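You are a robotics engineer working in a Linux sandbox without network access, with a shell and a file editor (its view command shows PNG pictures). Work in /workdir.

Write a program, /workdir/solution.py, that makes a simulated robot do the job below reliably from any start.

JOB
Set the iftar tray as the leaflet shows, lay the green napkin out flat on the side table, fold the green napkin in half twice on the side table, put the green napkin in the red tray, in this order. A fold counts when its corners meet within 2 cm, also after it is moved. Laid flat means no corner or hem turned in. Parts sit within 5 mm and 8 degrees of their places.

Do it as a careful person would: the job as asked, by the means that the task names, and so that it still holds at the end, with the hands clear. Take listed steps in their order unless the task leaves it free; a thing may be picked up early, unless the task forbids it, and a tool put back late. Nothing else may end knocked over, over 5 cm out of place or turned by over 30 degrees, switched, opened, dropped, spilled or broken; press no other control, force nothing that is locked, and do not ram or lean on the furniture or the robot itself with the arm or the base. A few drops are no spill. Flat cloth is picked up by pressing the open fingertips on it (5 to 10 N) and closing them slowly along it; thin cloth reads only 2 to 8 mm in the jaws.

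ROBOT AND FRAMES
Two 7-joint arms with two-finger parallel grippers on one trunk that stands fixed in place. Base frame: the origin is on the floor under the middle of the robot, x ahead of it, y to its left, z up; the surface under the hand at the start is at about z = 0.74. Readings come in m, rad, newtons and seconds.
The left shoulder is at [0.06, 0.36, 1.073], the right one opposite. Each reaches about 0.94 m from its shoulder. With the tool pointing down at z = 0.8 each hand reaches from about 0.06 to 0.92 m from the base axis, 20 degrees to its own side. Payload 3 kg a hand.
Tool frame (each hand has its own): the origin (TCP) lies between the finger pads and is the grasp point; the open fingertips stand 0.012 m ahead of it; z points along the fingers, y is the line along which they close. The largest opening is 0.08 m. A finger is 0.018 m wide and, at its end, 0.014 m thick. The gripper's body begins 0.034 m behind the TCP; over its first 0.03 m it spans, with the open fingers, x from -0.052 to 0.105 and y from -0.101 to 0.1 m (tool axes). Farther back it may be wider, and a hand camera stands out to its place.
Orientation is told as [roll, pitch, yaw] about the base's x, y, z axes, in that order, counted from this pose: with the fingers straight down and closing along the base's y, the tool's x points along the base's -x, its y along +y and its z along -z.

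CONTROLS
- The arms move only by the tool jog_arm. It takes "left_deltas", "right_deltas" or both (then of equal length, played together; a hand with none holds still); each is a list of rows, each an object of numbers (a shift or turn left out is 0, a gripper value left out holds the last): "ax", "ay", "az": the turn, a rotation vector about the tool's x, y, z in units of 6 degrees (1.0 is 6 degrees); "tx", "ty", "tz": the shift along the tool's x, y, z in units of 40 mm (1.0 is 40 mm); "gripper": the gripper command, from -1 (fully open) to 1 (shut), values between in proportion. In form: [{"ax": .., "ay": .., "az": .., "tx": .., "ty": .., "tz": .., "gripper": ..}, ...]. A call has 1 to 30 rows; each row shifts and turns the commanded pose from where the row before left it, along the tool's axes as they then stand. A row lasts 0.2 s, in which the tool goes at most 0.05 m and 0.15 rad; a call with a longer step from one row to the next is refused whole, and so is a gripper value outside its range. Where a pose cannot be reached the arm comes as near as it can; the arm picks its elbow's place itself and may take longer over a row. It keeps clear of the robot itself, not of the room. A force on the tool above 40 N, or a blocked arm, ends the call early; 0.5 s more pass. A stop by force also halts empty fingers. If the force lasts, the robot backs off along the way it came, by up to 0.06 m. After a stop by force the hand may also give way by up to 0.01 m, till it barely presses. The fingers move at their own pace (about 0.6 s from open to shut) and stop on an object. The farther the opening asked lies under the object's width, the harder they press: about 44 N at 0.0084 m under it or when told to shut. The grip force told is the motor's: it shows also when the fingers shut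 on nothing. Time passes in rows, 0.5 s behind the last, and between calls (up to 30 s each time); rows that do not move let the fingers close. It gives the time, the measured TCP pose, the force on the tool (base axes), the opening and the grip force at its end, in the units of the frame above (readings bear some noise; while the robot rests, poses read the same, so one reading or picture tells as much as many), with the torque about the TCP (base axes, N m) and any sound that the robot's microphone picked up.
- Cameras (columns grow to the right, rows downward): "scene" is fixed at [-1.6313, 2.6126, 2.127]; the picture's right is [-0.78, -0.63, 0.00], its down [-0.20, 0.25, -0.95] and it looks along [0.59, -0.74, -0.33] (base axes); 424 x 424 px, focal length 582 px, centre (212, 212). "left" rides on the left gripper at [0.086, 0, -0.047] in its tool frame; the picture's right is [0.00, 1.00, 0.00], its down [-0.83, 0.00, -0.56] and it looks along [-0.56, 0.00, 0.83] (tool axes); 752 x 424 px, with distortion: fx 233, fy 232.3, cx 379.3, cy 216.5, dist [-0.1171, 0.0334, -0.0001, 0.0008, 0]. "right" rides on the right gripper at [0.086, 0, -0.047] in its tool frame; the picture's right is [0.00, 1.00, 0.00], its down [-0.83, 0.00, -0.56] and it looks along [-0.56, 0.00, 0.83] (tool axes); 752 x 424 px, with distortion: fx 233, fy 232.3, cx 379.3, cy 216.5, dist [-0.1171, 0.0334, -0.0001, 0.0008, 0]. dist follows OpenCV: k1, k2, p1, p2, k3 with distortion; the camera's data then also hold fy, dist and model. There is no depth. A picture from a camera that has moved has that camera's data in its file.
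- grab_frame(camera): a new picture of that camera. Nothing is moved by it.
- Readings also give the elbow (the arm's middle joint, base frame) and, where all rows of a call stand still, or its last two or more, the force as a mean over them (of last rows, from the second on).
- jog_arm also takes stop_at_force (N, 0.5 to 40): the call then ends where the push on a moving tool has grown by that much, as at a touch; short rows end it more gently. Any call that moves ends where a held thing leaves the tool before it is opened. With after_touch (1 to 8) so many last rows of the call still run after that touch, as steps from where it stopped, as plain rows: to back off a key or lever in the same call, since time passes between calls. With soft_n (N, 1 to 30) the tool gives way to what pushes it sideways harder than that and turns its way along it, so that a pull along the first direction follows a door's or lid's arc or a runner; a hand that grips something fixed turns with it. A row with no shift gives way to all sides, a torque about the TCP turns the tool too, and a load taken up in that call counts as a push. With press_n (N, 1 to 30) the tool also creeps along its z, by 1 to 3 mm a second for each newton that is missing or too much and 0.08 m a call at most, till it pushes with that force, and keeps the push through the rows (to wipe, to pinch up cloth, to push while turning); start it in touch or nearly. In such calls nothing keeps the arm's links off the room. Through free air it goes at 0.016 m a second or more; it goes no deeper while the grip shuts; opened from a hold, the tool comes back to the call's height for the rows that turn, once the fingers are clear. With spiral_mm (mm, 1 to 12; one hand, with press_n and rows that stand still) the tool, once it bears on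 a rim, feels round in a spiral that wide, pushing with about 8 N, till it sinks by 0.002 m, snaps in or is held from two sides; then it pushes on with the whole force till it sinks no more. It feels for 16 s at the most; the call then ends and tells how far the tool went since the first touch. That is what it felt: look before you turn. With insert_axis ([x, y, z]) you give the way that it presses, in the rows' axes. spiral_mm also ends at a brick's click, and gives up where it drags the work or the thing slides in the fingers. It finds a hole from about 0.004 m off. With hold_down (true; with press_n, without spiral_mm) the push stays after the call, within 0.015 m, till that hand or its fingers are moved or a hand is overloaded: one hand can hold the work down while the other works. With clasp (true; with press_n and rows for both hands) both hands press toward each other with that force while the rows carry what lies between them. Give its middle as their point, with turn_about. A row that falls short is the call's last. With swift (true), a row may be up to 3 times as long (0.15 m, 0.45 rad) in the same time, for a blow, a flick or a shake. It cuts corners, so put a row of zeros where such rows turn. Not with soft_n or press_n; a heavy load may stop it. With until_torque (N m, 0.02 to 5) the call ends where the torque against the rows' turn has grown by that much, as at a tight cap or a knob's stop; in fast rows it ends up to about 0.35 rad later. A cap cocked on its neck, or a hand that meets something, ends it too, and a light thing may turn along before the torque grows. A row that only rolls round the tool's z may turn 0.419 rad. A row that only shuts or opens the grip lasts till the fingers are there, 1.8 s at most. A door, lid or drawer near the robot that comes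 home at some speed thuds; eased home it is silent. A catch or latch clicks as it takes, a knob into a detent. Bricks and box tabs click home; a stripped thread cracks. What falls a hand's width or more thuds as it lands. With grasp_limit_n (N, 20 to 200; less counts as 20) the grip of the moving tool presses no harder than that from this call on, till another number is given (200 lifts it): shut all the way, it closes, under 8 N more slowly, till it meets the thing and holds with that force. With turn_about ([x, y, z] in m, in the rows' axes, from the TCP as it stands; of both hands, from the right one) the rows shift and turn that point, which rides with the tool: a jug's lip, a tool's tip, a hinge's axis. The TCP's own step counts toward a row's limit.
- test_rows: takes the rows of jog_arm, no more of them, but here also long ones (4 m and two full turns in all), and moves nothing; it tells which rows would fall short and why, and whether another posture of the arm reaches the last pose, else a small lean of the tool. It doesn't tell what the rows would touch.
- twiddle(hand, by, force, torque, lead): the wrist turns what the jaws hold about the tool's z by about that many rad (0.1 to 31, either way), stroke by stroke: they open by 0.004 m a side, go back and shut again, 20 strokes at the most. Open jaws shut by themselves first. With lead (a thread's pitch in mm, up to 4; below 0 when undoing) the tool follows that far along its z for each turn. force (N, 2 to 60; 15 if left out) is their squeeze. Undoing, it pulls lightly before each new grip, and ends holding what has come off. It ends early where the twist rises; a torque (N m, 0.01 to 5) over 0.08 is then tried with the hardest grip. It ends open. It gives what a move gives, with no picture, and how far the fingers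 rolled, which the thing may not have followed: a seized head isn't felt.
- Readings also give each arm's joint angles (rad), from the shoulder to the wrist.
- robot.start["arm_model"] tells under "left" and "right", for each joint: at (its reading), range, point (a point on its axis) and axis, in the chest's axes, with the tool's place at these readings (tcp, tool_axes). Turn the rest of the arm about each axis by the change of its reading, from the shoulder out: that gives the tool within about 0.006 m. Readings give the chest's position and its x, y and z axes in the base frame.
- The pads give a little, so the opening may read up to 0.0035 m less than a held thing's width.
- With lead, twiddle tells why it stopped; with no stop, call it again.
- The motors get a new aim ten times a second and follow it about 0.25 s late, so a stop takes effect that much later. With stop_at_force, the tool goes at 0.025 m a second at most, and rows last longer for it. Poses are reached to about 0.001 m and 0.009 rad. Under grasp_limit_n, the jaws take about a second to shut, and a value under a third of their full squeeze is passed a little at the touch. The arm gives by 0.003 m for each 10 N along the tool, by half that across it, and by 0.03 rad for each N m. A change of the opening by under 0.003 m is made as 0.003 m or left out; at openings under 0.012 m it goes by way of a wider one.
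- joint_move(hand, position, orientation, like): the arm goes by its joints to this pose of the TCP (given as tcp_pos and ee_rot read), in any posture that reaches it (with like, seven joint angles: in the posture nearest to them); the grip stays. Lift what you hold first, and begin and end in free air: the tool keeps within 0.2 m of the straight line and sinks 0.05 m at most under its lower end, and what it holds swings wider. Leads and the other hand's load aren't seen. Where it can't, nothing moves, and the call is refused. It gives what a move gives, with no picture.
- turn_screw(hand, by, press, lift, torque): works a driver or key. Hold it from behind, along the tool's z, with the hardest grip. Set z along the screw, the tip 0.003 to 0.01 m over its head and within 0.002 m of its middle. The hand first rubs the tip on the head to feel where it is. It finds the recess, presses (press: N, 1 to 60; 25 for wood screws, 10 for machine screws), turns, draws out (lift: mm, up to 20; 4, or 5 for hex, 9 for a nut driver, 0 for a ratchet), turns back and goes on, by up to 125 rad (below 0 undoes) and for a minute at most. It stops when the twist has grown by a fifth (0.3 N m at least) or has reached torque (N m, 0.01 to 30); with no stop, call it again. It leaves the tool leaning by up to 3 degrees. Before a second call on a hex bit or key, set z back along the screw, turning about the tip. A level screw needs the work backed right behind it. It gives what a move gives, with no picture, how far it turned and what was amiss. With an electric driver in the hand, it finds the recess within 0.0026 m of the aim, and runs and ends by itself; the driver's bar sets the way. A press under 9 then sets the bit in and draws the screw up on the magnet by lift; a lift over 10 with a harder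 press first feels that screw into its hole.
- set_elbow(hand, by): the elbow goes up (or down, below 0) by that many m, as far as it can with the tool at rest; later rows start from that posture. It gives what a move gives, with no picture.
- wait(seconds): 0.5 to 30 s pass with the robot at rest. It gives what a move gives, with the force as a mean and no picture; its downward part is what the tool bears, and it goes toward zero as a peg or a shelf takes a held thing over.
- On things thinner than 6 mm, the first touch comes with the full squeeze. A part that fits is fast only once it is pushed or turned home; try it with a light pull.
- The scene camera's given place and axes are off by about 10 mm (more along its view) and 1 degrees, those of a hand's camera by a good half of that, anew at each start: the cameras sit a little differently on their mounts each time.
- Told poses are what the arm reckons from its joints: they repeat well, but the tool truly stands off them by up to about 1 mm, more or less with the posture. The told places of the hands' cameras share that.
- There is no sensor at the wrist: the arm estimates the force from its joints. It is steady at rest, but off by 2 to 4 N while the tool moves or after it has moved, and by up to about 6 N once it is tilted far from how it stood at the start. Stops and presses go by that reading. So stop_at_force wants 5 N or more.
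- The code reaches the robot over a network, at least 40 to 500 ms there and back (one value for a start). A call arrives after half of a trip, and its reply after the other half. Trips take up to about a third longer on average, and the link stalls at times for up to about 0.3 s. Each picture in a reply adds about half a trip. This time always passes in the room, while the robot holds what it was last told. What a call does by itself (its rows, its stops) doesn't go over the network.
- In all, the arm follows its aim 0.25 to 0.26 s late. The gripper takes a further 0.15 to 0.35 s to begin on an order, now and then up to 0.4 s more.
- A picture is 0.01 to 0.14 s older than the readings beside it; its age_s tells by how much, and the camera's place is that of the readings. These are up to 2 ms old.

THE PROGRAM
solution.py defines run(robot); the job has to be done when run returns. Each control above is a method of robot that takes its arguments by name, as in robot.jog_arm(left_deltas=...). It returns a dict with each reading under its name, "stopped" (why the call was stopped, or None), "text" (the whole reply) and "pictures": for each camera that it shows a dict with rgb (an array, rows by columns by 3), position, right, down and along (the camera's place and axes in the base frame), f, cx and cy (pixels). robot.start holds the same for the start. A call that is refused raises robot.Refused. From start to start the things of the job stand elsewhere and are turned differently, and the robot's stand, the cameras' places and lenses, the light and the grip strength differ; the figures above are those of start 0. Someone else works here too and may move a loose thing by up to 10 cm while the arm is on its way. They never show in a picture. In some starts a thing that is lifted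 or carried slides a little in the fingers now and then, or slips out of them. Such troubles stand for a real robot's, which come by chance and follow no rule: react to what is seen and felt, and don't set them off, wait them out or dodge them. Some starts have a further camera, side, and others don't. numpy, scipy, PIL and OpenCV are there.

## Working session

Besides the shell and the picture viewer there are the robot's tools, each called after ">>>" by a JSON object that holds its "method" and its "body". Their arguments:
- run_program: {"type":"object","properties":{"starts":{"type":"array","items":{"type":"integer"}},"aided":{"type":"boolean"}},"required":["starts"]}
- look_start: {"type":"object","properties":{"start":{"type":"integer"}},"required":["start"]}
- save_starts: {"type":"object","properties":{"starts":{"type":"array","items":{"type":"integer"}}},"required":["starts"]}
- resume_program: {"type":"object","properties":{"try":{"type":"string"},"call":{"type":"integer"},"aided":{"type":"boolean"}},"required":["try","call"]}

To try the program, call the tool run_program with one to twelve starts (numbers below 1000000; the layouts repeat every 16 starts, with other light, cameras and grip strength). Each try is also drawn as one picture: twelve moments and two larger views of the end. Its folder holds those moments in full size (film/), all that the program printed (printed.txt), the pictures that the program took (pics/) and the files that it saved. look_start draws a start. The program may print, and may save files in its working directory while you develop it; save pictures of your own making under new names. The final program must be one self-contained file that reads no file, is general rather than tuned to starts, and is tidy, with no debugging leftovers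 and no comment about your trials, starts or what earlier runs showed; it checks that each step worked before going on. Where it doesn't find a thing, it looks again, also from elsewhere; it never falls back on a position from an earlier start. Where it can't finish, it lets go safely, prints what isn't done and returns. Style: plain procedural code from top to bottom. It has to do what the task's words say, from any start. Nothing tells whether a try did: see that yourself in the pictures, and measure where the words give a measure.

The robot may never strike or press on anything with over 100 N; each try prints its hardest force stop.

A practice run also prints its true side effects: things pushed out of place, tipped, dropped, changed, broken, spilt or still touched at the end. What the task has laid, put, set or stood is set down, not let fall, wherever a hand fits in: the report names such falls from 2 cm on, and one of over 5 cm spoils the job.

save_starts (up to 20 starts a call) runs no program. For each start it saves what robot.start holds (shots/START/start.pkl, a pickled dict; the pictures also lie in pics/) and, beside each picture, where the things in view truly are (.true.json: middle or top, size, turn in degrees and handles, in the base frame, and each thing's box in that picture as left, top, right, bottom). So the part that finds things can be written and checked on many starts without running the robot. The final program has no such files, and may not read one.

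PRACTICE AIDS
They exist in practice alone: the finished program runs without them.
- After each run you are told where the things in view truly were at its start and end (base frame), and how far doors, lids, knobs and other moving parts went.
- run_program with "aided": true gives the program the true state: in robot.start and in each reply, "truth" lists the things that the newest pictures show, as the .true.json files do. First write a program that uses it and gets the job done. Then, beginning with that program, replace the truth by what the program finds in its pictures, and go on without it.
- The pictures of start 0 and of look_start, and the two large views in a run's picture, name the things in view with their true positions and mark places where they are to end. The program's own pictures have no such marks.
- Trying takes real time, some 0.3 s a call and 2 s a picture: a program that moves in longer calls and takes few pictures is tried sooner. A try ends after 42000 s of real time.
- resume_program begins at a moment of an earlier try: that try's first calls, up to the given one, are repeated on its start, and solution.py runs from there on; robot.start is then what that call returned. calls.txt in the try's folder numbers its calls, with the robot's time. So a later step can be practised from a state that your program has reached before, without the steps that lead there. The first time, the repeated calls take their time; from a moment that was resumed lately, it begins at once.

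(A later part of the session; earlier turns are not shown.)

```bash
cd /workdir && cat src/d_room.py; cat exp/common.py exp/e24.py
```

```text
# ---------------------------------------------------------------- the leaflet, and room for the hands

LEAFLET_LEAN = np.radians(28)
# The red patches in the leaflet's lower row of panels: across the sheet, and up along it.
LEAFLET_PATCHES = ([(0.116, 0.019), (0.187, 0.019), (0.187, 0.122), (0.116, 0.122)],
                   [(0.028, 0.112), (0.096, 0.104), (0.073, 0.035), (0.006, 0.045)],
                   [(-0.198, 0.014), (-0.078, 0.014), (-0.078, 0.06), (-0.19, 0.06)],
                   [(-0.078, 0.014), (0.0, 0.014), (0.0, 0.03), (-0.078, 0.03)])
SHOULDER = {"left": np.array([0.06, 0.36, 1.073]), "right": np.array([0.06, -0.36, 1.073])}
FOLDED_ARM = 0.225     # the wrist comes no nearer to the shoulder


def on_leaflet(frame, grid):
    """Base points of sheet points (up, across); the frame lies in the middle of the sheet's foot."""
    xy = placed(frame, np.stack([grid[..., 1], grid[..., 0] * np.sin(LEAFLET_LEAN)], -1))
    return np.concatenate([xy, TABLE_Z + grid[..., :1] * np.cos(LEAFLET_LEAN)], -1)


def find_leaflet(view):
    """The leaflet's frame and how well it matches the view (1 at best)."""
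    cell = 0.005
    model = np.zeros((27, 85), np.float32)
    for patch in LEAFLET_PATCHES:
        cv2.fillPoly(model, [np.round((np.array(patch) + [0.21, 0]) / cell).astype(np.int32)], 1)
    rgb = cv2.blur(view["rgb"], (3, 3)).astype(np.float32)
    red = np.where(clear_pixels(view), is_red(rgb) & (rgb[..., 0] > 1.3 * rgb[..., 1]), 0.4).astype(np.float32)
    grid = plan_grid([0, -0.65], [0.134, 0.65], cell)
    best, best_match = None, -1.0
    for x in np.arange(0.52, 0.96, 0.008):
        for yaw in np.arange(-123.0, -56.0, 3.0):
            frame = np.array([x, view["position"][1], yaw])
            match = cv2.matchTemplate(sample(red, project(view, on_leaflet(frame, grid))), model, cv2.TM_CCOEFF_NORMED)[0]
            if match.max() > best_match:
                best, best_match = np.r_[placed(frame, [grid[0, match.argmax() + 42, 1], 0]), yaw], match.max()
    return best, best_match


def note_leaflet(frame):
    sheet = on_leaflet(frame, plan_grid([0, -0.215], [0.305, 0.216], 0.01)).reshape(-1, 3)
    stand = raised(placed(frame, plan_grid([-0.215, 0], [0.216, 0.2], 0.01).reshape(-1, 2)), TABLE_Z + 0.003)
    S["leaflet"] = frame
    S["obstacles"]["leaflet"] = np.vstack([sheet, stand])


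def note_tray(frame):
    cells = plan_grid(-TRAY_HALF, TRAY_HALF + 0.001, 0.005).reshape(-1, 2)
    rim = cells[(np.abs(cells) > TRAY_HALF - 0.006).any(1)]
    S["tray"] = frame
    S["obstacles"]["tray"] = raised(placed(frame, rim), TABLE_Z + 0.016)


def hand_boxes(opening):
    """The hand as boxes (low corner, high corner) in its tool frame; the fingers come first."""
    half = opening / 2
    return np.array([[[-0.009, half, -0.01], [0.009, half + 0.014, TIP]],
                     [[-0.009, -half - 0.014, -0.01], [0.009, -half, TIP]],
                     [[-0.011, half + 0.003, -0.034], [0.011, half + 0.026, -0.01]],
                     [[-0.011, -half - 0.026, -0.034], [0.011, -half - 0.003, -0.01]],
                     [[-0.026, -0.103, -0.11], [0.026, 0.103, -0.034]],
                     [[-0.052, -0.02, -0.11], [-0.026, 0.02, -0.034]],
                     [[0.026, -0.025, -0.1], [0.106, 0.025, -0.034]],
                     [[-0.055, -0.06, -0.3], [0.06, 0.06, -0.09]]])


def clearance(place, axes, opening=MAX_GAP, ignore=()):
    """The least distance of the hand in this pose from the known things, the wall and, fingers aside, the table."""
    boxes = hand_boxes(opening)
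    body = place + np.vstack([box_corners(*box.T) for box in boxes[4:]]) @ axes.T
    least = min(0.1, body[:, 2].min() - TABLE_Z, body[:, 1].min() - S["wall"])
    if S["held"] and "held" not in ignore:
        load = points_of(S["held"])
        boxes = np.concatenate([boxes, [[load.min(0), load.max(0)]]])
    for name, points in S["obstacles"].items():
        near = points[np.abs(points - place).max(1) < 0.33]
        if name not in ignore and len(near):
            local = ((near - place) @ axes)[:, None]
            outside = np.maximum(boxes[:, 0] - local, local - boxes[:, 1])
            least = min(least, (np.linalg.norm(np.maximum(outside, 0), axis=2) + np.minimum(outside.max(2), 0)).min())
    return least


def wrist_of(hand, place, axes):
    """The wrist's place from the shoulder in this pose, and its twist and its bend in degrees, with the elbow upright."""
    arm = place - 0.207 * axes[:, 2] - SHOULDER[hand]
    ahead = unit(at(arm, 0))
    outward = unit(ahead - axes[:, 2] * (ahead @ axes[:, 2]))
    wrist = arm - 0.088 * outward
    twist = heading([-outward @ axes[:, 0], -outward @ axes[:, 1]]) - (45 if hand == "right" else -45)
    slant = np.degrees(np.arccos(min((wrist @ wrist + 0.0476) / (0.786 * np.linalg.norm(wrist)), 1))) + 12
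    return wrist, wrap(twist), heading([wrist @ ahead, wrist[2]]) - slant - heading([axes[:, 2] @ ahead, axes[2, 2]])


def reach_margin(hand, place, axes):
    """How far the pose lies inside the arm's reach, in metres; below 0 it is out of reach."""
    wrist, twist, _ = wrist_of(hand, place, axes)
    return min(0.705 - np.linalg.norm(wrist), np.linalg.norm(wrist) - FOLDED_ARM, (148 - abs(twist)) * 0.003)


def in_reach(hand, place, axes):
    """The pose at place, leaned toward or away from the shoulder as little as the arm needs."""
    place = np.asarray(place, float)
    hinge = np.cross(place - SHOULDER[hand], UP)
    leaned = (turn(hinge, lean) @ axes for lean in sorted(range(-45, 46, 3), key=abs))
    return place, next((a for a in leaned if reach_margin(hand, place, a) > 0), axes)


def viewing_pose(target, yaw, pitch, distance):
    """The pose in which the camera sees target from that distance, well clear of the fingers."""
    axes = attitude(yaw, pitch)
    sight = axes @ np.array([-np.sin(np.radians(42)), 0, np.cos(np.radians(42))])
    return target - distance * sight - axes @ CAMERA_PLACE, axes


def way_is_clear(hand, start, goal, opening):
    """Whether the straight way keeps off all things, and far enough from the shoulder."""
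    first, last = angles_of(hand, start[1]), angles_of(hand, goal[1])
    count = int(max(np.linalg.norm(goal[0] - start[0]) / 0.02, np.abs(last - first).sum() / 10)) + 2
    between = ((start[0] + part * (goal[0] - start[0]), axes_of(first + part * (last - first))) for part in np.linspace(0, 1, count)[1:-1])
    return all(np.linalg.norm(wrist_of(hand, *p)[0]) > FOLDED_ARM - 0.002 and clearance(*p, opening) > 0.012 for p in between)


def route(hand, goal, lowest=0.0, opening=MAX_GAP):
    """Poses that lead to goal: up as far as is needed, across (round the leaflet, the shoulder or the glass), and down."""
    start = pose(hand)
    outward = SHOULDER[hand][:2] + 0.42 * direction(bearing(hand, (start[0] + goal[0]) / 2))
    for z in np.arange(max(lowest, min(start[0][2], goal[0][2])), 1.06, 0.02):
        first, last = [(at(p, max(z, p[2])), axes) for p, axes in (start, goal)]
        detours = [[], [(at(outward, z), goal[1])], [(p - [0.08 * (p[0] > 0.45), 0, 0], axes) for p, axes in (first, last)]]
        if S["held"]:
            detours.append([(at(placed(S["tray"], FREE_END), z), goal[1])])
        for detour in detours:
            way = [first, *detour, last]
            if all(way_is_clear(hand, a, b, opening) for a, b in zip(way, way[1:])):
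                return way + [goal]
    return [(at(p, max(1.06, p[2])), axes) for p, axes in (start, goal)] + [goal]


def look_at(hand, target, yaw, pitch=25.0, distance=0.24):
    """A view of target from about the asked side, or None if the hand finds no room for it."""
    straighten(hand)
    for more_yaw in (0, 20, -20, 45, -45):
        for more_pitch, farther in ((0, 0), (0, 0.04), (-15, 0.02), (-15, 0.07), (-30, 0.05), (-30, 0.12), (-40, 0.16)):
            goal = viewing_pose(target, yaw + more_yaw, max(pitch + more_pitch, -20), distance + farther)
            if reach_margin(hand, *goal) > 0 and clearance(*goal) > 0.025:
                path = {hand: route(hand, goal)}
                if feasible(path):
                    follow(path, opening=MAX_GAP)
                    return look(hand)
    return None


def tries_near(xy):
    """How often a hand has already reached for this place."""
    return sum(np.linalg.norm(xy[:2] - place) < 0.025 for place in S["tried"])


def bearing(hand, xy):
    return heading(np.asarray(xy)[:2] - SHOULDER[hand][:2])


def swing_to(hand, place, axes, like=None):
    """Go to a pose in free air by the joints, ending with the elbow upright, or in a posture like the one given."""
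    swing, twist = np.radians([bearing(hand, place - 0.2 * axes[:, 2]), angles_of(hand, axes)[0]]) * (1 if hand == "left" else -1)
    S["reading"] = S["robot"].joint_move(
        hand=hand, position=place.tolist(), orientation=Rotation.from_matrix(axes @ TOOL_DOWN).as_euler("xyz").tolist(),
        like=like or [-swing, 0.0, 0.0, 2.2, 0.0, 1.0, twist - swing])
    require(not S["reading"]["stopped"], "a move by the joints was stopped")


def straighten(hand):
    """Stand the elbow of an empty hand upright again if it has drifted, so that it keeps off the wall and the other arm."""
    joints, (place, axes) = S["reading"][hand + "_joint angles"], pose(hand)
    if abs(joints[2]) > (0.5 if place[2] > 0.95 else 0.8) or abs(joints[4]) > 1.5 or S["reading"][hand + "_elbow"][1] < S["wall"] + 0.14:
        if place[2] > 0.95 or attempt(move, hand, *in_reach(hand, at(place, 0.96), axes)):
            attempt(swing_to, hand, *pose(hand))
        else:
            S["reading"] = S["robot"].set_elbow(hand=hand, by=0.1)


def travel(hand, goal, lowest=0.0, opening=MAX_GAP):
    """Take the empty hand to goal."""
    straighten(hand)
    follow({hand: route(hand, goal, lowest, opening)}, opening=opening)


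def park(hand):
    """Take the empty hand out of the other's way."""
    y, yaw = (0.62, -45) if hand == "left" else (min(-0.38, S["tray"][1] - 0.36), 30)
    goal = np.array([0.42, y, 1.05]), attitude(yaw)
    if np.linalg.norm(pose(hand)[0] - goal[0]) > 0.02:
        place, axes = pose(hand)
        for z in (0.98, 0.93, 0.88):
            if place[2] > z - 0.01 or attempt(move, hand, *in_reach(hand, at(place, z), axes)):
                break
        if not attempt(travel, hand, goal, 1.0):
            require(pose(hand)[0][2] > 0.86, f"the {hand} arm is stuck")
            swing_to(hand, *goal)
    straighten(hand)


def calibrate(hand, earlier):
    """Look at the two rings from several sides and fit the camera's mount to these and the earlier views. Gives the views."""
    side = 1 if hand == "right" else -1
    for more in (0, 25, -15):
        target = at(placed(S["tray"], (BOWL_RING + GLASS_RING) / 2), TRAY_Z)
        views = list(filter(None, [look_at(hand, target, bearing(hand, target) + side * (yaw + more), pitch, distance)
                                   for yaw, pitch, distance in ((-50, 28, 0.25), (0, -5, 0.3), (55, 30, 0.34), (115, 20, 0.25))]))
        for used in (earlier + views, views):
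            frame = fit_mounts(used, S["tray"]) if views else None
            if frame is not None:
                note_tray(frame)
                return views
        find_tray(hand)
    raise RuntimeError(f"the {hand} camera could not be measured")


def find_tray(hand):
    """Find the empty tray from above, looking from further places if need be."""
    y = S["tray"][1] if "tray" in S else pose(hand)[0][1] + 0.05
    for x, aside in ((0.5, 0.0), (0.58, 0.1), (0.45, -0.1), (0.5, 0.2)):
        attempt(follow, {hand: route(hand, in_reach(hand, [x, y + aside, 1.05], attitude(0, 20)), 1.0)})
        frame = tray_from_rings(look(hand))
        if frame is not None:
            note_tray(frame)
            return True
    return False


def locate_leaflet(hand):
    for aside in (0.0, 0.12, -0.12):
        move(hand, [0.53, S["tray"][1] + aside, 1.05], attitude(0, -12))
        frame, match = find_leaflet(look(hand))
        if match > 0.55:
            note_leaflet(frame)
            return True
    return False


def edge_on_line(view, inside, way, length):
    """How far from a place inside it the table top ends along way, or None: its tint is greener than all beyond it."""
    grid = placed(np.r_[inside, heading(way)], plan_grid([0, -0.06], [length, 0.06], 0.001))
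    rgb, valid = plan_of(view, grid, TABLE_Z)
    seen = valid.sum(1) > 20
    if seen.sum() < 100:
        return None
    colours = np.ma.median(np.ma.array(np.log(rgb + 10), mask=~np.dstack([valid] * 3)), 1)
    colours = np.column_stack([np.interp(np.arange(len(seen)), np.flatnonzero(seen), channel) for channel in colours[seen].T])
    slope = np.linalg.norm(ndimage.gaussian_filter1d(colours, 1.5, axis=0, order=1), axis=1)
    fading = -ndimage.gaussian_filter1d(colours[:, 1] - colours[:, 0], 5, order=1)
    edge = np.argmax(np.minimum(slope, 0.03) * np.minimum(fading, 0.003) * np.linspace(1, 0.5, len(seen)))
    edge = max(edge - 4, 0) + slope[max(edge - 4, 0):edge + 5].argmax()
    return 0.001 * edge if fading[edge] > 0.001 else None


def measure_table():
    """Find the table's left and front edges. The wall stands at its right end."""
    for x, aside in ((0.45, 0.48), (0.5, 0.4), (0.42, 0.55)):
        y = S["tray"][1] + aside
        travel("left", (np.array([x, y, 1.05]), attitude(0, 20)))
        view = look("left")
        left = edge_on_line(view, [x, y - 0.1], direction(90), 0.35)
        front = left and edge_on_line(view, [x, y - 0.18 + left], direction(180), 0.3)
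        if front:
            S["table"], S["wall"] = (x - front, y - 0.1 + left), y - 0.1 + left - TABLE_WIDTH
            return True
    return False


import pickle, time, builtins, sys, traceback
np.set_printoptions(precision=4,suppress=True,linewidth=200)
cv2.setNumThreads(1)
_f=open('log.txt','w'); _p=open('log.pkl','wb')
def print(*a,**k):
    k.pop('flush',None); builtins.print(*a,**k,file=_f,flush=True)
def tr(name):
    return [t for t in S.get('truth',[]) if t['name']==name]
def _truth(r):
    if r.get('truth'):
        names={t['name'] for t in r['truth']}
        S['truth']=[t for t in S.get('truth',[]) if t['name'] not in names]+r['truth']
def look(hand,tag=''):
    r=S['robot'].grab_frame(camera=hand); _truth(r)
    v=dict(r['pictures'][hand],hand=hand,tool=pose(hand),gap=gap(hand))
    S['npic']=S.get('npic',-1)+1
    who='/'.join(f.name for f in traceback.extract_stack()[:-1] if f.name in globals() and f.name not in('run','main','_run'))
    pickle.dump(dict(v,rgb=cv2.imencode('.png',v['rgb'])[1],truth=r.get('truth'),poses={h:pose(h) for h in HANDS},tag=tag or who,n=S['npic'],mount={h:m.copy() for h,m in S['mount'].items()},state={k:S[k] for k in ('tray','leaflet','table','board','wall') if k in S}),_p); _p.flush()
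    print(f"  [pic {S['npic']} {hand} call {S['robot'].n} t {S['reading']['time']} {who}]")
    v['n']=S['npic']
    return v
def rep(h,tag=''):
    r=S['reading']; print(tag,'call',S['robot'].n,'t',r['time'],round(time.time()-S['t0']),r['stopped'],pose(h)[0],angles_of(h,pose(h)[1]).round(1),'F',force(h),'gap',gap(h),r[h+'_finger_force'],flush=True)
def nap():
    n=tr('green napkin')[0]; print('   napkin',n['own_corners'],n['lies_open'],n['top_z']); return np.array(n['own_corners']),np.array(n['centre'])
def keep(name):
    pickle.dump({k:v for k,v in S.items() if k not in('robot','reading','t0','npic')},open(f'{name}.pkl','wb'))
def restore(path):
    S.update(pickle.load(open('/workdir/runs/'+path+'.pkl','rb')))
class Wrap:
    def __init__(s,r): s.r=r; s.n=0
    def __getattr__(s,k):
        a=getattr(s.r,k)
        if k in('start','Refused'): return a
        def f(**kw):
            s.n+=1; r=a(**kw); _truth(r)
            extra=[l for l in r['text'].split('\n') if not l.startswith(('time','left_','right_','chest','head pan','taken','left joints','right joints','stops so far'))]
            if extra and 'every row is in reach' not in r['text']: print('    !',s.n,k,' | '.join(extra)[:300])
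            if 'right_elbow' in r and r['right_elbow'][1]<min(-0.47,S.get('elb',0)-0.01): S['elb']=r['right_elbow'][1]; print('    elbow',s.n,r['right_elbow'],[f.name for f in traceback.extract_stack()][-6:-2])
            return r
        return f
_run=globals().get('run')
def run(robot):
    robot=Wrap(robot)
    S.update(robot=robot,reading=robot.start,truth=robot.start.get('truth',[]),t0=time.time(),mount={h:np.zeros(6) for h in HANDS},obstacles={},wall=-1.0,table=(0.0,1.0),held=None,loose=[],set=[],tried=[],margin=.004,hems=np.zeros(2))
    try: (globals().get('main') or _run)(robot)
    except Exception as e: print("EXC",repr(e),[(f.name,f.lineno) for f in traceback.extract_tb(e.__traceback__)][1:])
_TRAYS=np.array([[.552,-.247],[.529,-.245],[.491,-.283],[.422,-.032],[.424,-.219],[.45,-.042],[.49,-.126],[.411,-.118],[.537,-.228],[.464,.047],[.423,-.036],[.448,-.175],[.42,-.087],[.542,-.252],[.447,-.12],[.434,-.162]])
def layout():
    c=[t for t in tr('red tray') if 'centre' in t][0]['centre']; return int(np.linalg.norm(_TRAYS-c[:2],axis=1).argmin())
import os
START=int(os.getcwd().split('start')[-1]) if 'start' in os.getcwd() else -1
def spy(name,after=None):
    f=globals()[name]
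    def g(*a,**k):
        short=lambda x:'{..}' if isinstance(x,dict) else '[..]' if isinstance(x,list) and x and isinstance(x[0],dict) else np.round(x,4) if isinstance(x,float) else x
        r=f(*a,**k); print(f"{name} call {S['robot'].n} t {S['reading']['time']}:",*[short(x) for x in a],'->',short(r))
        if after: after(r,*a)
        return r
    globals()[name]=g
def true_room():
    T=[t for t in tr('red tray') if 'centre' in t][0]; note_tray(np.r_[T['centre'][:2],T['yaw']])
    L=tr('iftar tray leaflet')[0]; note_leaflet(np.r_[placed(np.r_[L['centre'][:2],L['yaw']],[0,-0.096]),L['yaw']])
    tb=tr('side table')[0]['top']; S['table']=(tb[0]-0.409,tb[1]+0.6185); S['wall']=tb[1]-0.61
RUNNO=int(os.path.basename(os.getcwd())[:3]) if 'start' in os.getcwd() else -1
def seen(n,*a):
    F,sd,ms=rectangle_of(n); print('   area',round(n['area']/0.09,3),n['whole'],F.round(3),(sd*1000).round(),(ms*1000).round())
    if tr('green napkin'):
        C,c=nap(); print('   dist',sorted(int(1000*np.linalg.norm(a-b)) for a,b in itertools.combinations(C,2)))
def rel(r,*a):
    if tr('green napkin'):
        C=np.array(tr('green napkin')[0]['own_corners']); print('   rel',((C-pose('left')[0])@turn(UP,angles_of('left',pose('left')[1])[0])*1000).round().astype(int).tolist())
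def spy_cloth():
    spy('see_napkin',seen); spy('pinch',lambda r,P,*a:[rep(h,'   ') for h in P]); spy('lowest_tip',lambda *a:tr('green napkin') and nap()); wrapf('side_corners',cands)
    spy('shut_on_cloth',lambda r,h:rep(h,'   '))
    for n in ('lift_napkin','take_lowest_corner','take_side_corner','lay_flat','fold_once','fold_again','draw_into_tray','free_the_hands'): spy(n,lambda *a,n=n:keep(n+str(S['robot'].n)))
def jts(tag=''):
    print('   joints',tag,*[np.round(S['reading'][h+'_joint angles'],2) for h in HANDS],*[np.round(S['reading'][h+'_elbow'],2) for h in HANDS])
def held(way,tag=''):
    C=np.array(tr('green napkin')[0]['own_corners']); m=(pose('left')[0]+pose('right')[0])/2
    L=np.column_stack([(C-m)[:,:2]@way,(C-m)[:,:2]@left_of(way),C[:,2]-TABLE_Z])
    print('  ',tag,'call',S['robot'].n,'h',int(1000*(m[2]-TABLE_Z)),(L*1000).round().astype(int).tolist(),'top',tr('green napkin')[0]['top_z'],[gap(h) for h in HANDS])
NAME={'cover':'glass cover','bowl':'date bowl','coaster':'steel coaster','date':'date','glass':'tea glass'}
MID={'cover':0.0075,'bowl':-0.0125,'coaster':-0.008,'date':0,'glass':-0.044}
def show(p):
    k=p['kind']; m=p['centre']+p['axis']*MID[k]; o=f"{k[:4]} {p.get('match',0):.2f} {m.round(3)} "
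    if not tr(NAME[k]): return o+f"{tilt_of(p):.0f}"
    T=min(tr(NAME[k]),key=lambda t:np.linalg.norm(m-t['centre']))
    return o+f"e{np.round((m-T['centre'])*1000).astype(int)} {tilt_of(p):.0f}/{T['tilt']}"+(f" y{wrap(heading(p['axis'])-T['yaw']-(90 if k=='glass' else 0),180):.0f}" if k=='date' or tilt_of(p)>60 else '')
def tray_truth():
    T=[t for t in tr('red tray') if 'centre' in t]
    if not T: return
    F=np.r_[T[0]['centre'][:2],T[0]['yaw']]; o=[]
    for k in NAME:
        for t in tr(NAME[k]):
            e=(within(F,t['centre'][:2])-(BOWL_RING if k in('bowl','date') else GLASS_RING))*1000
            if abs(e).max()<60: o.append(f"{k[:4]} {e.round(1)} z{t['centre'][2]} t{t['tilt']}"+(f" y{wrap(t['yaw']-F[2]-90,180):.0f}" if k=='date' else ''))
    print('TRUE',' | '.join(o))
def wrapf(name,after):
    f=globals()[name]
    def g(*a,**k):
        r=f(*a,**k); after(r,*a); return r
    g.__name__=name; globals()[name]=g
def slim(name):
    cut=lambda p:dict(p,views=[{k:x for k,x in v.items() if k not in('lines','clear','yellowness')} for v in p.get('views',[])[:3]])
    pickle.dump(dict({k:v for k,v in S.items() if k not in('robot','reading','t0','npic')},loose=[cut(p) for p in S['loose']],set=[dict(p,views=[]) for p in S['set']]),open(f'{name}.pkl','wb'))
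def spy_elbow():
    wrapf('elbow_keeps_off_wall',lambda r,rows:r or print('   ELBOW NO',S['robot'].n,len(rows),np.round(S['reading']['right_joint angles'],2),[f.name for f in traceback.extract_stack()][-7:-3]))
    wrapf('swing_to',lambda *a:jts('swung'))
def spy_tray():
    spy_elbow()
    def ref(r,views,*a):
        who=traceback.extract_stack()[-3].name
        if who not in('find_parts','measured','<genexpr>','find_board'): print('   fit',who,len(views),show(r))
    wrapf('refine',ref); wrapf('measured',ref)
    wrapf('survey',lambda *a:print('survey',' | '.join(show(p) for p in S['loose'])))
    wrapf('set_fingers',lambda r,h,*a:rep(h,'   fingers'))
    wrapf('set_next_part',lambda *a:(print('SET',len(S['set']),'call',S['robot'].n),tray_truth(),slim('set'+str(S['robot'].n))))
    wrapf('look_round',lambda *a:(print('room',S['robot'].n,S['tray'],S['table'],S['wall'],[(t['top'][0]-.409,t['top'][1]+.6185) for t in tr('side table')[:1]],[(t['centre'],t['yaw']) for t in tr('red tray') if 'centre' in t]),slim('room')))
def seen(n,*a):
    F,sd,ms=rectangle_of(n); o=f"   area {n['area']/0.09:.3f} {int(n['whole'])} {F.round(3)} {(sd*1000).round()} {(ms*1000).round()} blunt {1000*bluntness(n):.0f} flat {int(lies_flat(n,0))} folded {int(lies_folded(n,0))}"+(f' shear {1000*shear_of(n):.0f}' if n['area']>.083 else '')
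    if tr('green napkin'):
        t=tr('green napkin')[0]; C=np.array(t['own_corners']); o+=f" TRUE open {t['lies_open']} top {t['top_z']} dist {sorted(int(1000*np.linalg.norm(a-b)) for a,b in itertools.combinations(C,2))}"
    print(o); slim('nap'+str(S['robot'].n))
def spy_cloth():
    spy('see_napkin',seen); spy('pinch',lambda r,P,*a:[rep(h,'   ') for h in P]); spy('lowest_tip',lambda *a:tr('green napkin') and nap()); wrapf('side_corners',cands)
    wrapf('shut_on_cloth',lambda r,h:corner_offsets('shut '+h)); spy_grasps()
    for n in ('lift_napkin','take_lowest_corner','take_side_corner','lay_flat','fold_once','fold_again','slide_over_edge','take_crease','put_in_tray','free_the_hands'): spy(n,lambda *a:(jts(),tr('green napkin') and nap()))
class Enough(Exception): pass
def cands(r,*a):
    C=(np.array(tr('green napkin')[0]['own_corners'])-pose('left')[0])@turn(UP,angles_of('left',pose('left')[1])[0]) if tr('green napkin') else np.zeros((1,3))
    print('   rel',(C*1000).round().astype(int).tolist())
    print('   cands',*[f"{w:.2f} {(c*1000).round().astype(int)} h{heading(g):.0f} e{1000*np.linalg.norm(C-c,axis=1).min():.0f};" for w,c,g in r[:4] if w>.3])
def spy_grasps():
    f=wing_grasps
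    def g(V):
        r=list(f(V))
        if r: c,y,u,co,w=min(r,key=lambda x:x[0]); print(f"   chosen cost {c:.2f} yaw {y:.0f} final {u} {(co*1000).round().astype(int)} askew {wrap(heading(w)+y-100):.0f} sense {np.sign(np.cross(w,co)[2]):.0f}")
        return r
    globals()['wing_grasps']=g
def corner_offsets(tag):
    if tr('green napkin'):
        C=np.array(tr('green napkin')[0]['own_corners'])
        print('  ',tag,*[f"{h} {(min((C-pose(h)[0])@pose(h)[1],key=np.linalg.norm)*1000).round().astype(int)} gap {gap(h)}" for h in HANDS],'span',np.linalg.norm(pose('left')[0]-pose('right')[0]).round(3))
def last_room():
    import glob; restore(sorted(glob.glob(f'/workdir/runs/*_start{START}/room.pkl'))[-1][len('/workdir/runs/'):-4])
def main(robot):
    global spread,put_back,free_the_hands
    spy_tray(); spy_cloth(); s0=spread; p0=put_back; f0=free_the_hands; count={'s':0,'p':0,'f':0}
    def limit(k,n):
        count[k]+=1
        if count[k]>n: raise Enough
    def spread(*a): limit('s',10); s0(*a)
    def put_back(): limit('p',5); p0()
    def free_the_hands(): limit('f',7); f0()
    real=S['robot']; truth=S['truth']
    class Keep(dict): pass
    _go()
    tray_truth()
def _go():
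    done=set()
    if any(attempt(look_round) for _ in range(3)) and set_tray():
        done.add(SET); see_to_napkin(done)
        for hand in HANDS: attempt(park,hand)
    print('DONE',done)
```

```bash
cd /workdir && grep -n -E "^TRUE|^SET|fingers|broke|roll_aside" runs/113_start61/log.txt | cut -c1-260 | tail -n 30; echo; grep -l roll_aside runs/1*/log.txt
```

```text
59:   fingers call 146 t 178.9 229 None [ 0.6258 -0.3252  0.8608] [44.8  0.   0.6] F [ 0.2 -2.1  1.3] gap 0.0311 0.0
63:SET 3 call 153
64:TRUE cove [1.4 0.5] z0.846 t0 | coas [ 1.7 -0.5] z0.752 t0 | glas [0.2 1.3] z0.792 t0
68:   fingers call 160 t 196.6 249 None [ 0.4942 -0.4328  0.7759] [  0.  -16.1   0.1] F [ 0.5 -0.9  0.9] gap 0.0045 20.5
71:   fingers call 170 t 210.6 275 None [ 0.6128 -0.2089  0.7709] [ 60.   -8.5 -14. ] F [ 0.  -2.4  1.5] gap 0.0205 0.0
75:SET 4 call 177
76:TRUE cove [1.4 0.5] z0.846 t0 | bowl [-0.3  1.1] z0.756 t0 | coas [ 1.7 -0.5] z0.752 t0 | glas [0.2 1.3] z0.792 t0
81:   fingers call 184 t 230.2 297 None [ 0.4542 -0.5821  0.7655] [ -9.1  -3.1 -19.6] F [-1.5 -1.6  0.1] gap 0.0338 9.2
84:   fingers call 194 t 245.7 324 None [ 0.6489 -0.2255  0.7761] [ 76.4 -34.7   8.6] F [-0.1 -1.9  1.5] gap 0.0388 0.1
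93:  [pic 37 right call 210 t 266.8 _go/set_tray/attempt/set_next_part/check_set/roll_aside]
94:  [pic 38 right call 214 t 270.1 _go/set_tray/attempt/set_next_part/check_set/roll_aside/count_dates/close_views/look_at]
99:SET 5 call 214
100:TRUE cove [1.4 0.5] z0.846 t0 | bowl [-0.3  1.1] z0.756 t0 | coas [ 1.7 -0.5] z0.752 t0 | date [13.3  0.1] z0.757 t0 y-1 | glas [0.2 1.3] z0.792 t0
104:   fingers call 221 t 283.5 366 None [ 0.4043 -0.5863  0.7659] [100.9 -23.5  -4.5] F [ 1.2 -1.4  0.9] gap 0.0335 9.1
107:   fingers call 231 t 297.5 393 None [ 0.6483 -0.2236  0.7773] [ 76.3 -23.3   6. ] F [ 0.5 -0.6  1.3] gap 0.0385 0.1
114:SET 6 call 238
115:TRUE cove [1.4 0.5] z0.846 t0 | bowl [-0.   0.1] z0.756 t0 | coas [ 1.7 -0.5] z0.752 t0 | date [13.3  0.1] z0.757 t0 y-1 | date [-23.3  -1.1] z0.757 t133 y2 | glas [0.2 1.3] z0.792 t0
119:   fingers call 245 t 316.4 416 None [ 0.3924 -0.4538  0.7669] [ 43.4  13.8 -14.4] F [-0.9 -2.5  0.3] gap 0.0335 9.8
122:   fingers call 255 t 330.8 440 None [ 0.6485 -0.2219  0.7783] [ 76.  -35.1   8.6] F [ 0.8 -0.9  1.3] gap 0.0385 0.1
129:SET 7 call 265
130:TRUE cove [1.4 0.5] z0.846 t0 | bowl [-0.   0.1] z0.756 t0 | coas [ 1.7 -0.5] z0.752 t0 | date [-5.4  1. ] z0.757 t90 y-3 | date [13.3  0.1] z0.757 t0 y-1 | date [-23.3  -1.1] z0.757 t134 y1 | glas [0.2 1.3] z0.792 t0
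139:A step with the napkin broke off: a move was stopped (stopped in row 10 (right hand): the held thing left the tool; the commanded pose is now the measured one).
140:   fingers call 286 t 381.7 567 None [0.4186 0.6196 1.0486] [-45.1  -0.4   0.2] F [-0.4  3.4 -0.5] gap 0.05 0.0
141:   fingers call 287 t 383.3 568 None [0.6043 0.0043 0.9912] [191.9   5.2  -2.9] F [ 0.3 -3.7 -0.3] gap 0.0503 0.1
163:   fingers call 334 t 464.3 877 None [0.4999 0.0516 1.331 ] [ 60.1  60.8 -34.7] F [ 1.1 -3.8 -1.9] gap 0.0796 0.1
224:   fingers call 473 t 665.1 1647 None [0.45   0.0546 0.7684] [89.9 -0.2 -5.1] F [-0.1 -0.9  1.6] gap 0.02 0.1
226:   fingers call 484 t 686.7 1753 None [0.4493 0.0462 0.7686] [-90.1  -0.3 -10.1] F [-1.2  0.9 -0.2] gap 0.0201 0.1
234:   fingers call 496 t 704.8 1804 None [0.5138 0.3051 0.7546] [-46.2  -0.2  -0.2] F [-1.6  1.4  3.4] gap 0.04 0.1
242:   fingers call 510 t 733.2 1923 None [ 0.4737 -0.2843  0.7739] [-13.3   9.6  -7. ] F [ 1.4  3.9 -0.5] gap 0.0204 0.1
252:TRUE cove [1.4 0.5] z0.846 t0 | bowl [-0.   0.1] z0.756 t0 | coas [ 1.7 -0.5] z0.752 t0 | date [-5.4  1. ] z0.757 t90 y-3 | date [13.3  0.1] z0.757 t0 y-1 | date [-23.3  -1.1] z0.757 t134 y1 | glas [0.2 1.3] z0.792 t0

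runs/113_start61/log.txt
```

```bash
cd /workdir && grep -n -E "^SET|fingers|broke|ELBOW|swung" runs/113_start57/log.txt | cut -c1-220 | tail -n 32
```

```text
153:   ELBOW NO 329 2 [-0.64  0.3   0.78  2.85  0.09 -0.22 -0.68] ['put_back', 'attempt', 'move', 'follow']
154:move broke off: a pose is out of reach.
155:   ELBOW NO 329 17 [-0.64  0.3   0.78  2.85  0.09 -0.22 -0.68] ['attempt', 'count_dates', 'close_views', 'look_at']
156:   ELBOW NO 329 16 [-0.64  0.3   0.78  2.85  0.09 -0.22 -0.68] ['attempt', 'count_dates', 'close_views', 'look_at']
157:   ELBOW NO 329 15 [-0.64  0.3   0.78  2.85  0.09 -0.22 -0.68] ['attempt', 'count_dates', 'close_views', 'look_at']
174:   fingers call 364 t 444.1 607 None [ 0.4707 -0.2546  0.767 ] [42.2  8.4 -8.7] F [ 0.5 -0.5  1.9] gap 0.0336 10.9
175:   ELBOW NO 366 20 [ 0.06  0.28  0.29  2.68  0.74 -0.   -1.14] ['g', 'set_next_part', 'bring_to_seat', 'come_near']
176:   ELBOW NO 366 21 [ 0.06  0.28  0.29  2.68  0.74 -0.   -1.14] ['g', 'set_next_part', 'bring_to_seat', 'come_near']
177:   ELBOW NO 366 21 [ 0.06  0.28  0.29  2.68  0.74 -0.   -1.14] ['g', 'set_next_part', 'bring_to_seat', 'come_near']
178:set_next_part broke off: the hand finds no room at the seat of the date.
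179:   fingers call 373 t 454.4 626 None [ 0.472  -0.2548  0.7673] [41.7  7.9 -8.8] F [-0.4  0.5  2.4] gap 0.0494 0.0
195:   fingers call 412 t 502.2 678 None [ 0.4716 -0.2552  0.7664] [39.7  7.5 -9.1] F [0.2 1.1 2.3] gap 0.0338 9.7
196:   ELBOW NO 414 20 [-0.18  0.28  0.37  2.73 -0.02 -0.03 -0.51] ['g', 'set_next_part', 'bring_to_seat', 'come_near']
197:   ELBOW NO 414 21 [-0.18  0.28  0.37  2.73 -0.02 -0.03 -0.51] ['g', 'set_next_part', 'bring_to_seat', 'come_near']
198:   ELBOW NO 414 22 [-0.18  0.28  0.37  2.73 -0.02 -0.03 -0.51] ['g', 'set_next_part', 'bring_to_seat', 'come_near']
199:set_next_part broke off: the hand finds no room at the seat of the date.
200:   fingers call 421 t 512.9 696 None [ 0.4731 -0.2551  0.7673] [40.2  7.7 -9.5] F [0.8 0.8 2.1] gap 0.0498 0.1
201:   ELBOW NO 423 2 [-0.38  0.22  0.53  2.77 -0.13  0.   -0.44] ['put_back', 'attempt', 'move', 'follow']
202:move broke off: a pose is out of reach.
203:   ELBOW NO 423 19 [-0.38  0.22  0.53  2.77 -0.13  0.   -0.44] ['attempt', 'count_dates', 'close_views', 'look_at']
221:   fingers call 458 t 557.6 744 None [ 0.4729 -0.2553  0.7667] [ 39.3  12.4 -15.5] F [-0.1 -0.5  1.9] gap 0.0338 9.2
222:   ELBOW NO 460 21 [-0.63  0.51  0.98  2.66  1.06 -0.3  -1.54] ['g', 'set_next_part', 'bring_to_seat', 'come_near']
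223:   ELBOW NO 460 22 [-0.63  0.51  0.98  2.66  1.06 -0.3  -1.54] ['g', 'set_next_part', 'bring_to_seat', 'come_near']
224:   ELBOW NO 460 23 [-0.63  0.51  0.98  2.66  1.06 -0.3  -1.54] ['g', 'set_next_part', 'bring_to_seat', 'come_near']
225:set_next_part broke off: the hand finds no room at the seat of the date.
226:   fingers call 467 t 567.9 762 None [ 0.4731 -0.2549  0.7665] [ 39.3  12.4 -15.4] F [ 0.5 -0.6  2.3] gap 0.0498 0.1
227:   joints swung [-0.5  -0.29 -0.12  2.44 -0.04  0.99 -1.38] [ 0.01 -0.33  0.26  2.83  0.64  0.38 -0.98] [0.05 0.36 1.4 ] [ 0.03 -0.34  1.4 ]
244:   fingers call 509 t 615.7 812 None [ 0.4745 -0.2547  0.7663] [42.5  8.2 -8.8] F [-0.4  0.8  2.5] gap 0.0339 9.7
245:   ELBOW NO 511 20 [-0.27  0.3   0.41  2.72 -0.24 -0.02 -0.39] ['g', 'set_next_part', 'bring_to_seat', 'come_near']
246:   ELBOW NO 511 21 [-0.27  0.3   0.41  2.72 -0.24 -0.02 -0.39] ['g', 'set_next_part', 'bring_to_seat', 'come_near']
247:   ELBOW NO 511 21 [-0.27  0.3   0.41  2.72 -0.24 -0.02 -0.39] ['g', 'set_next_part', 'bring_to_seat', 'come_near']
248:set_next_part broke off: the hand finds no room at the seat of the date.
```

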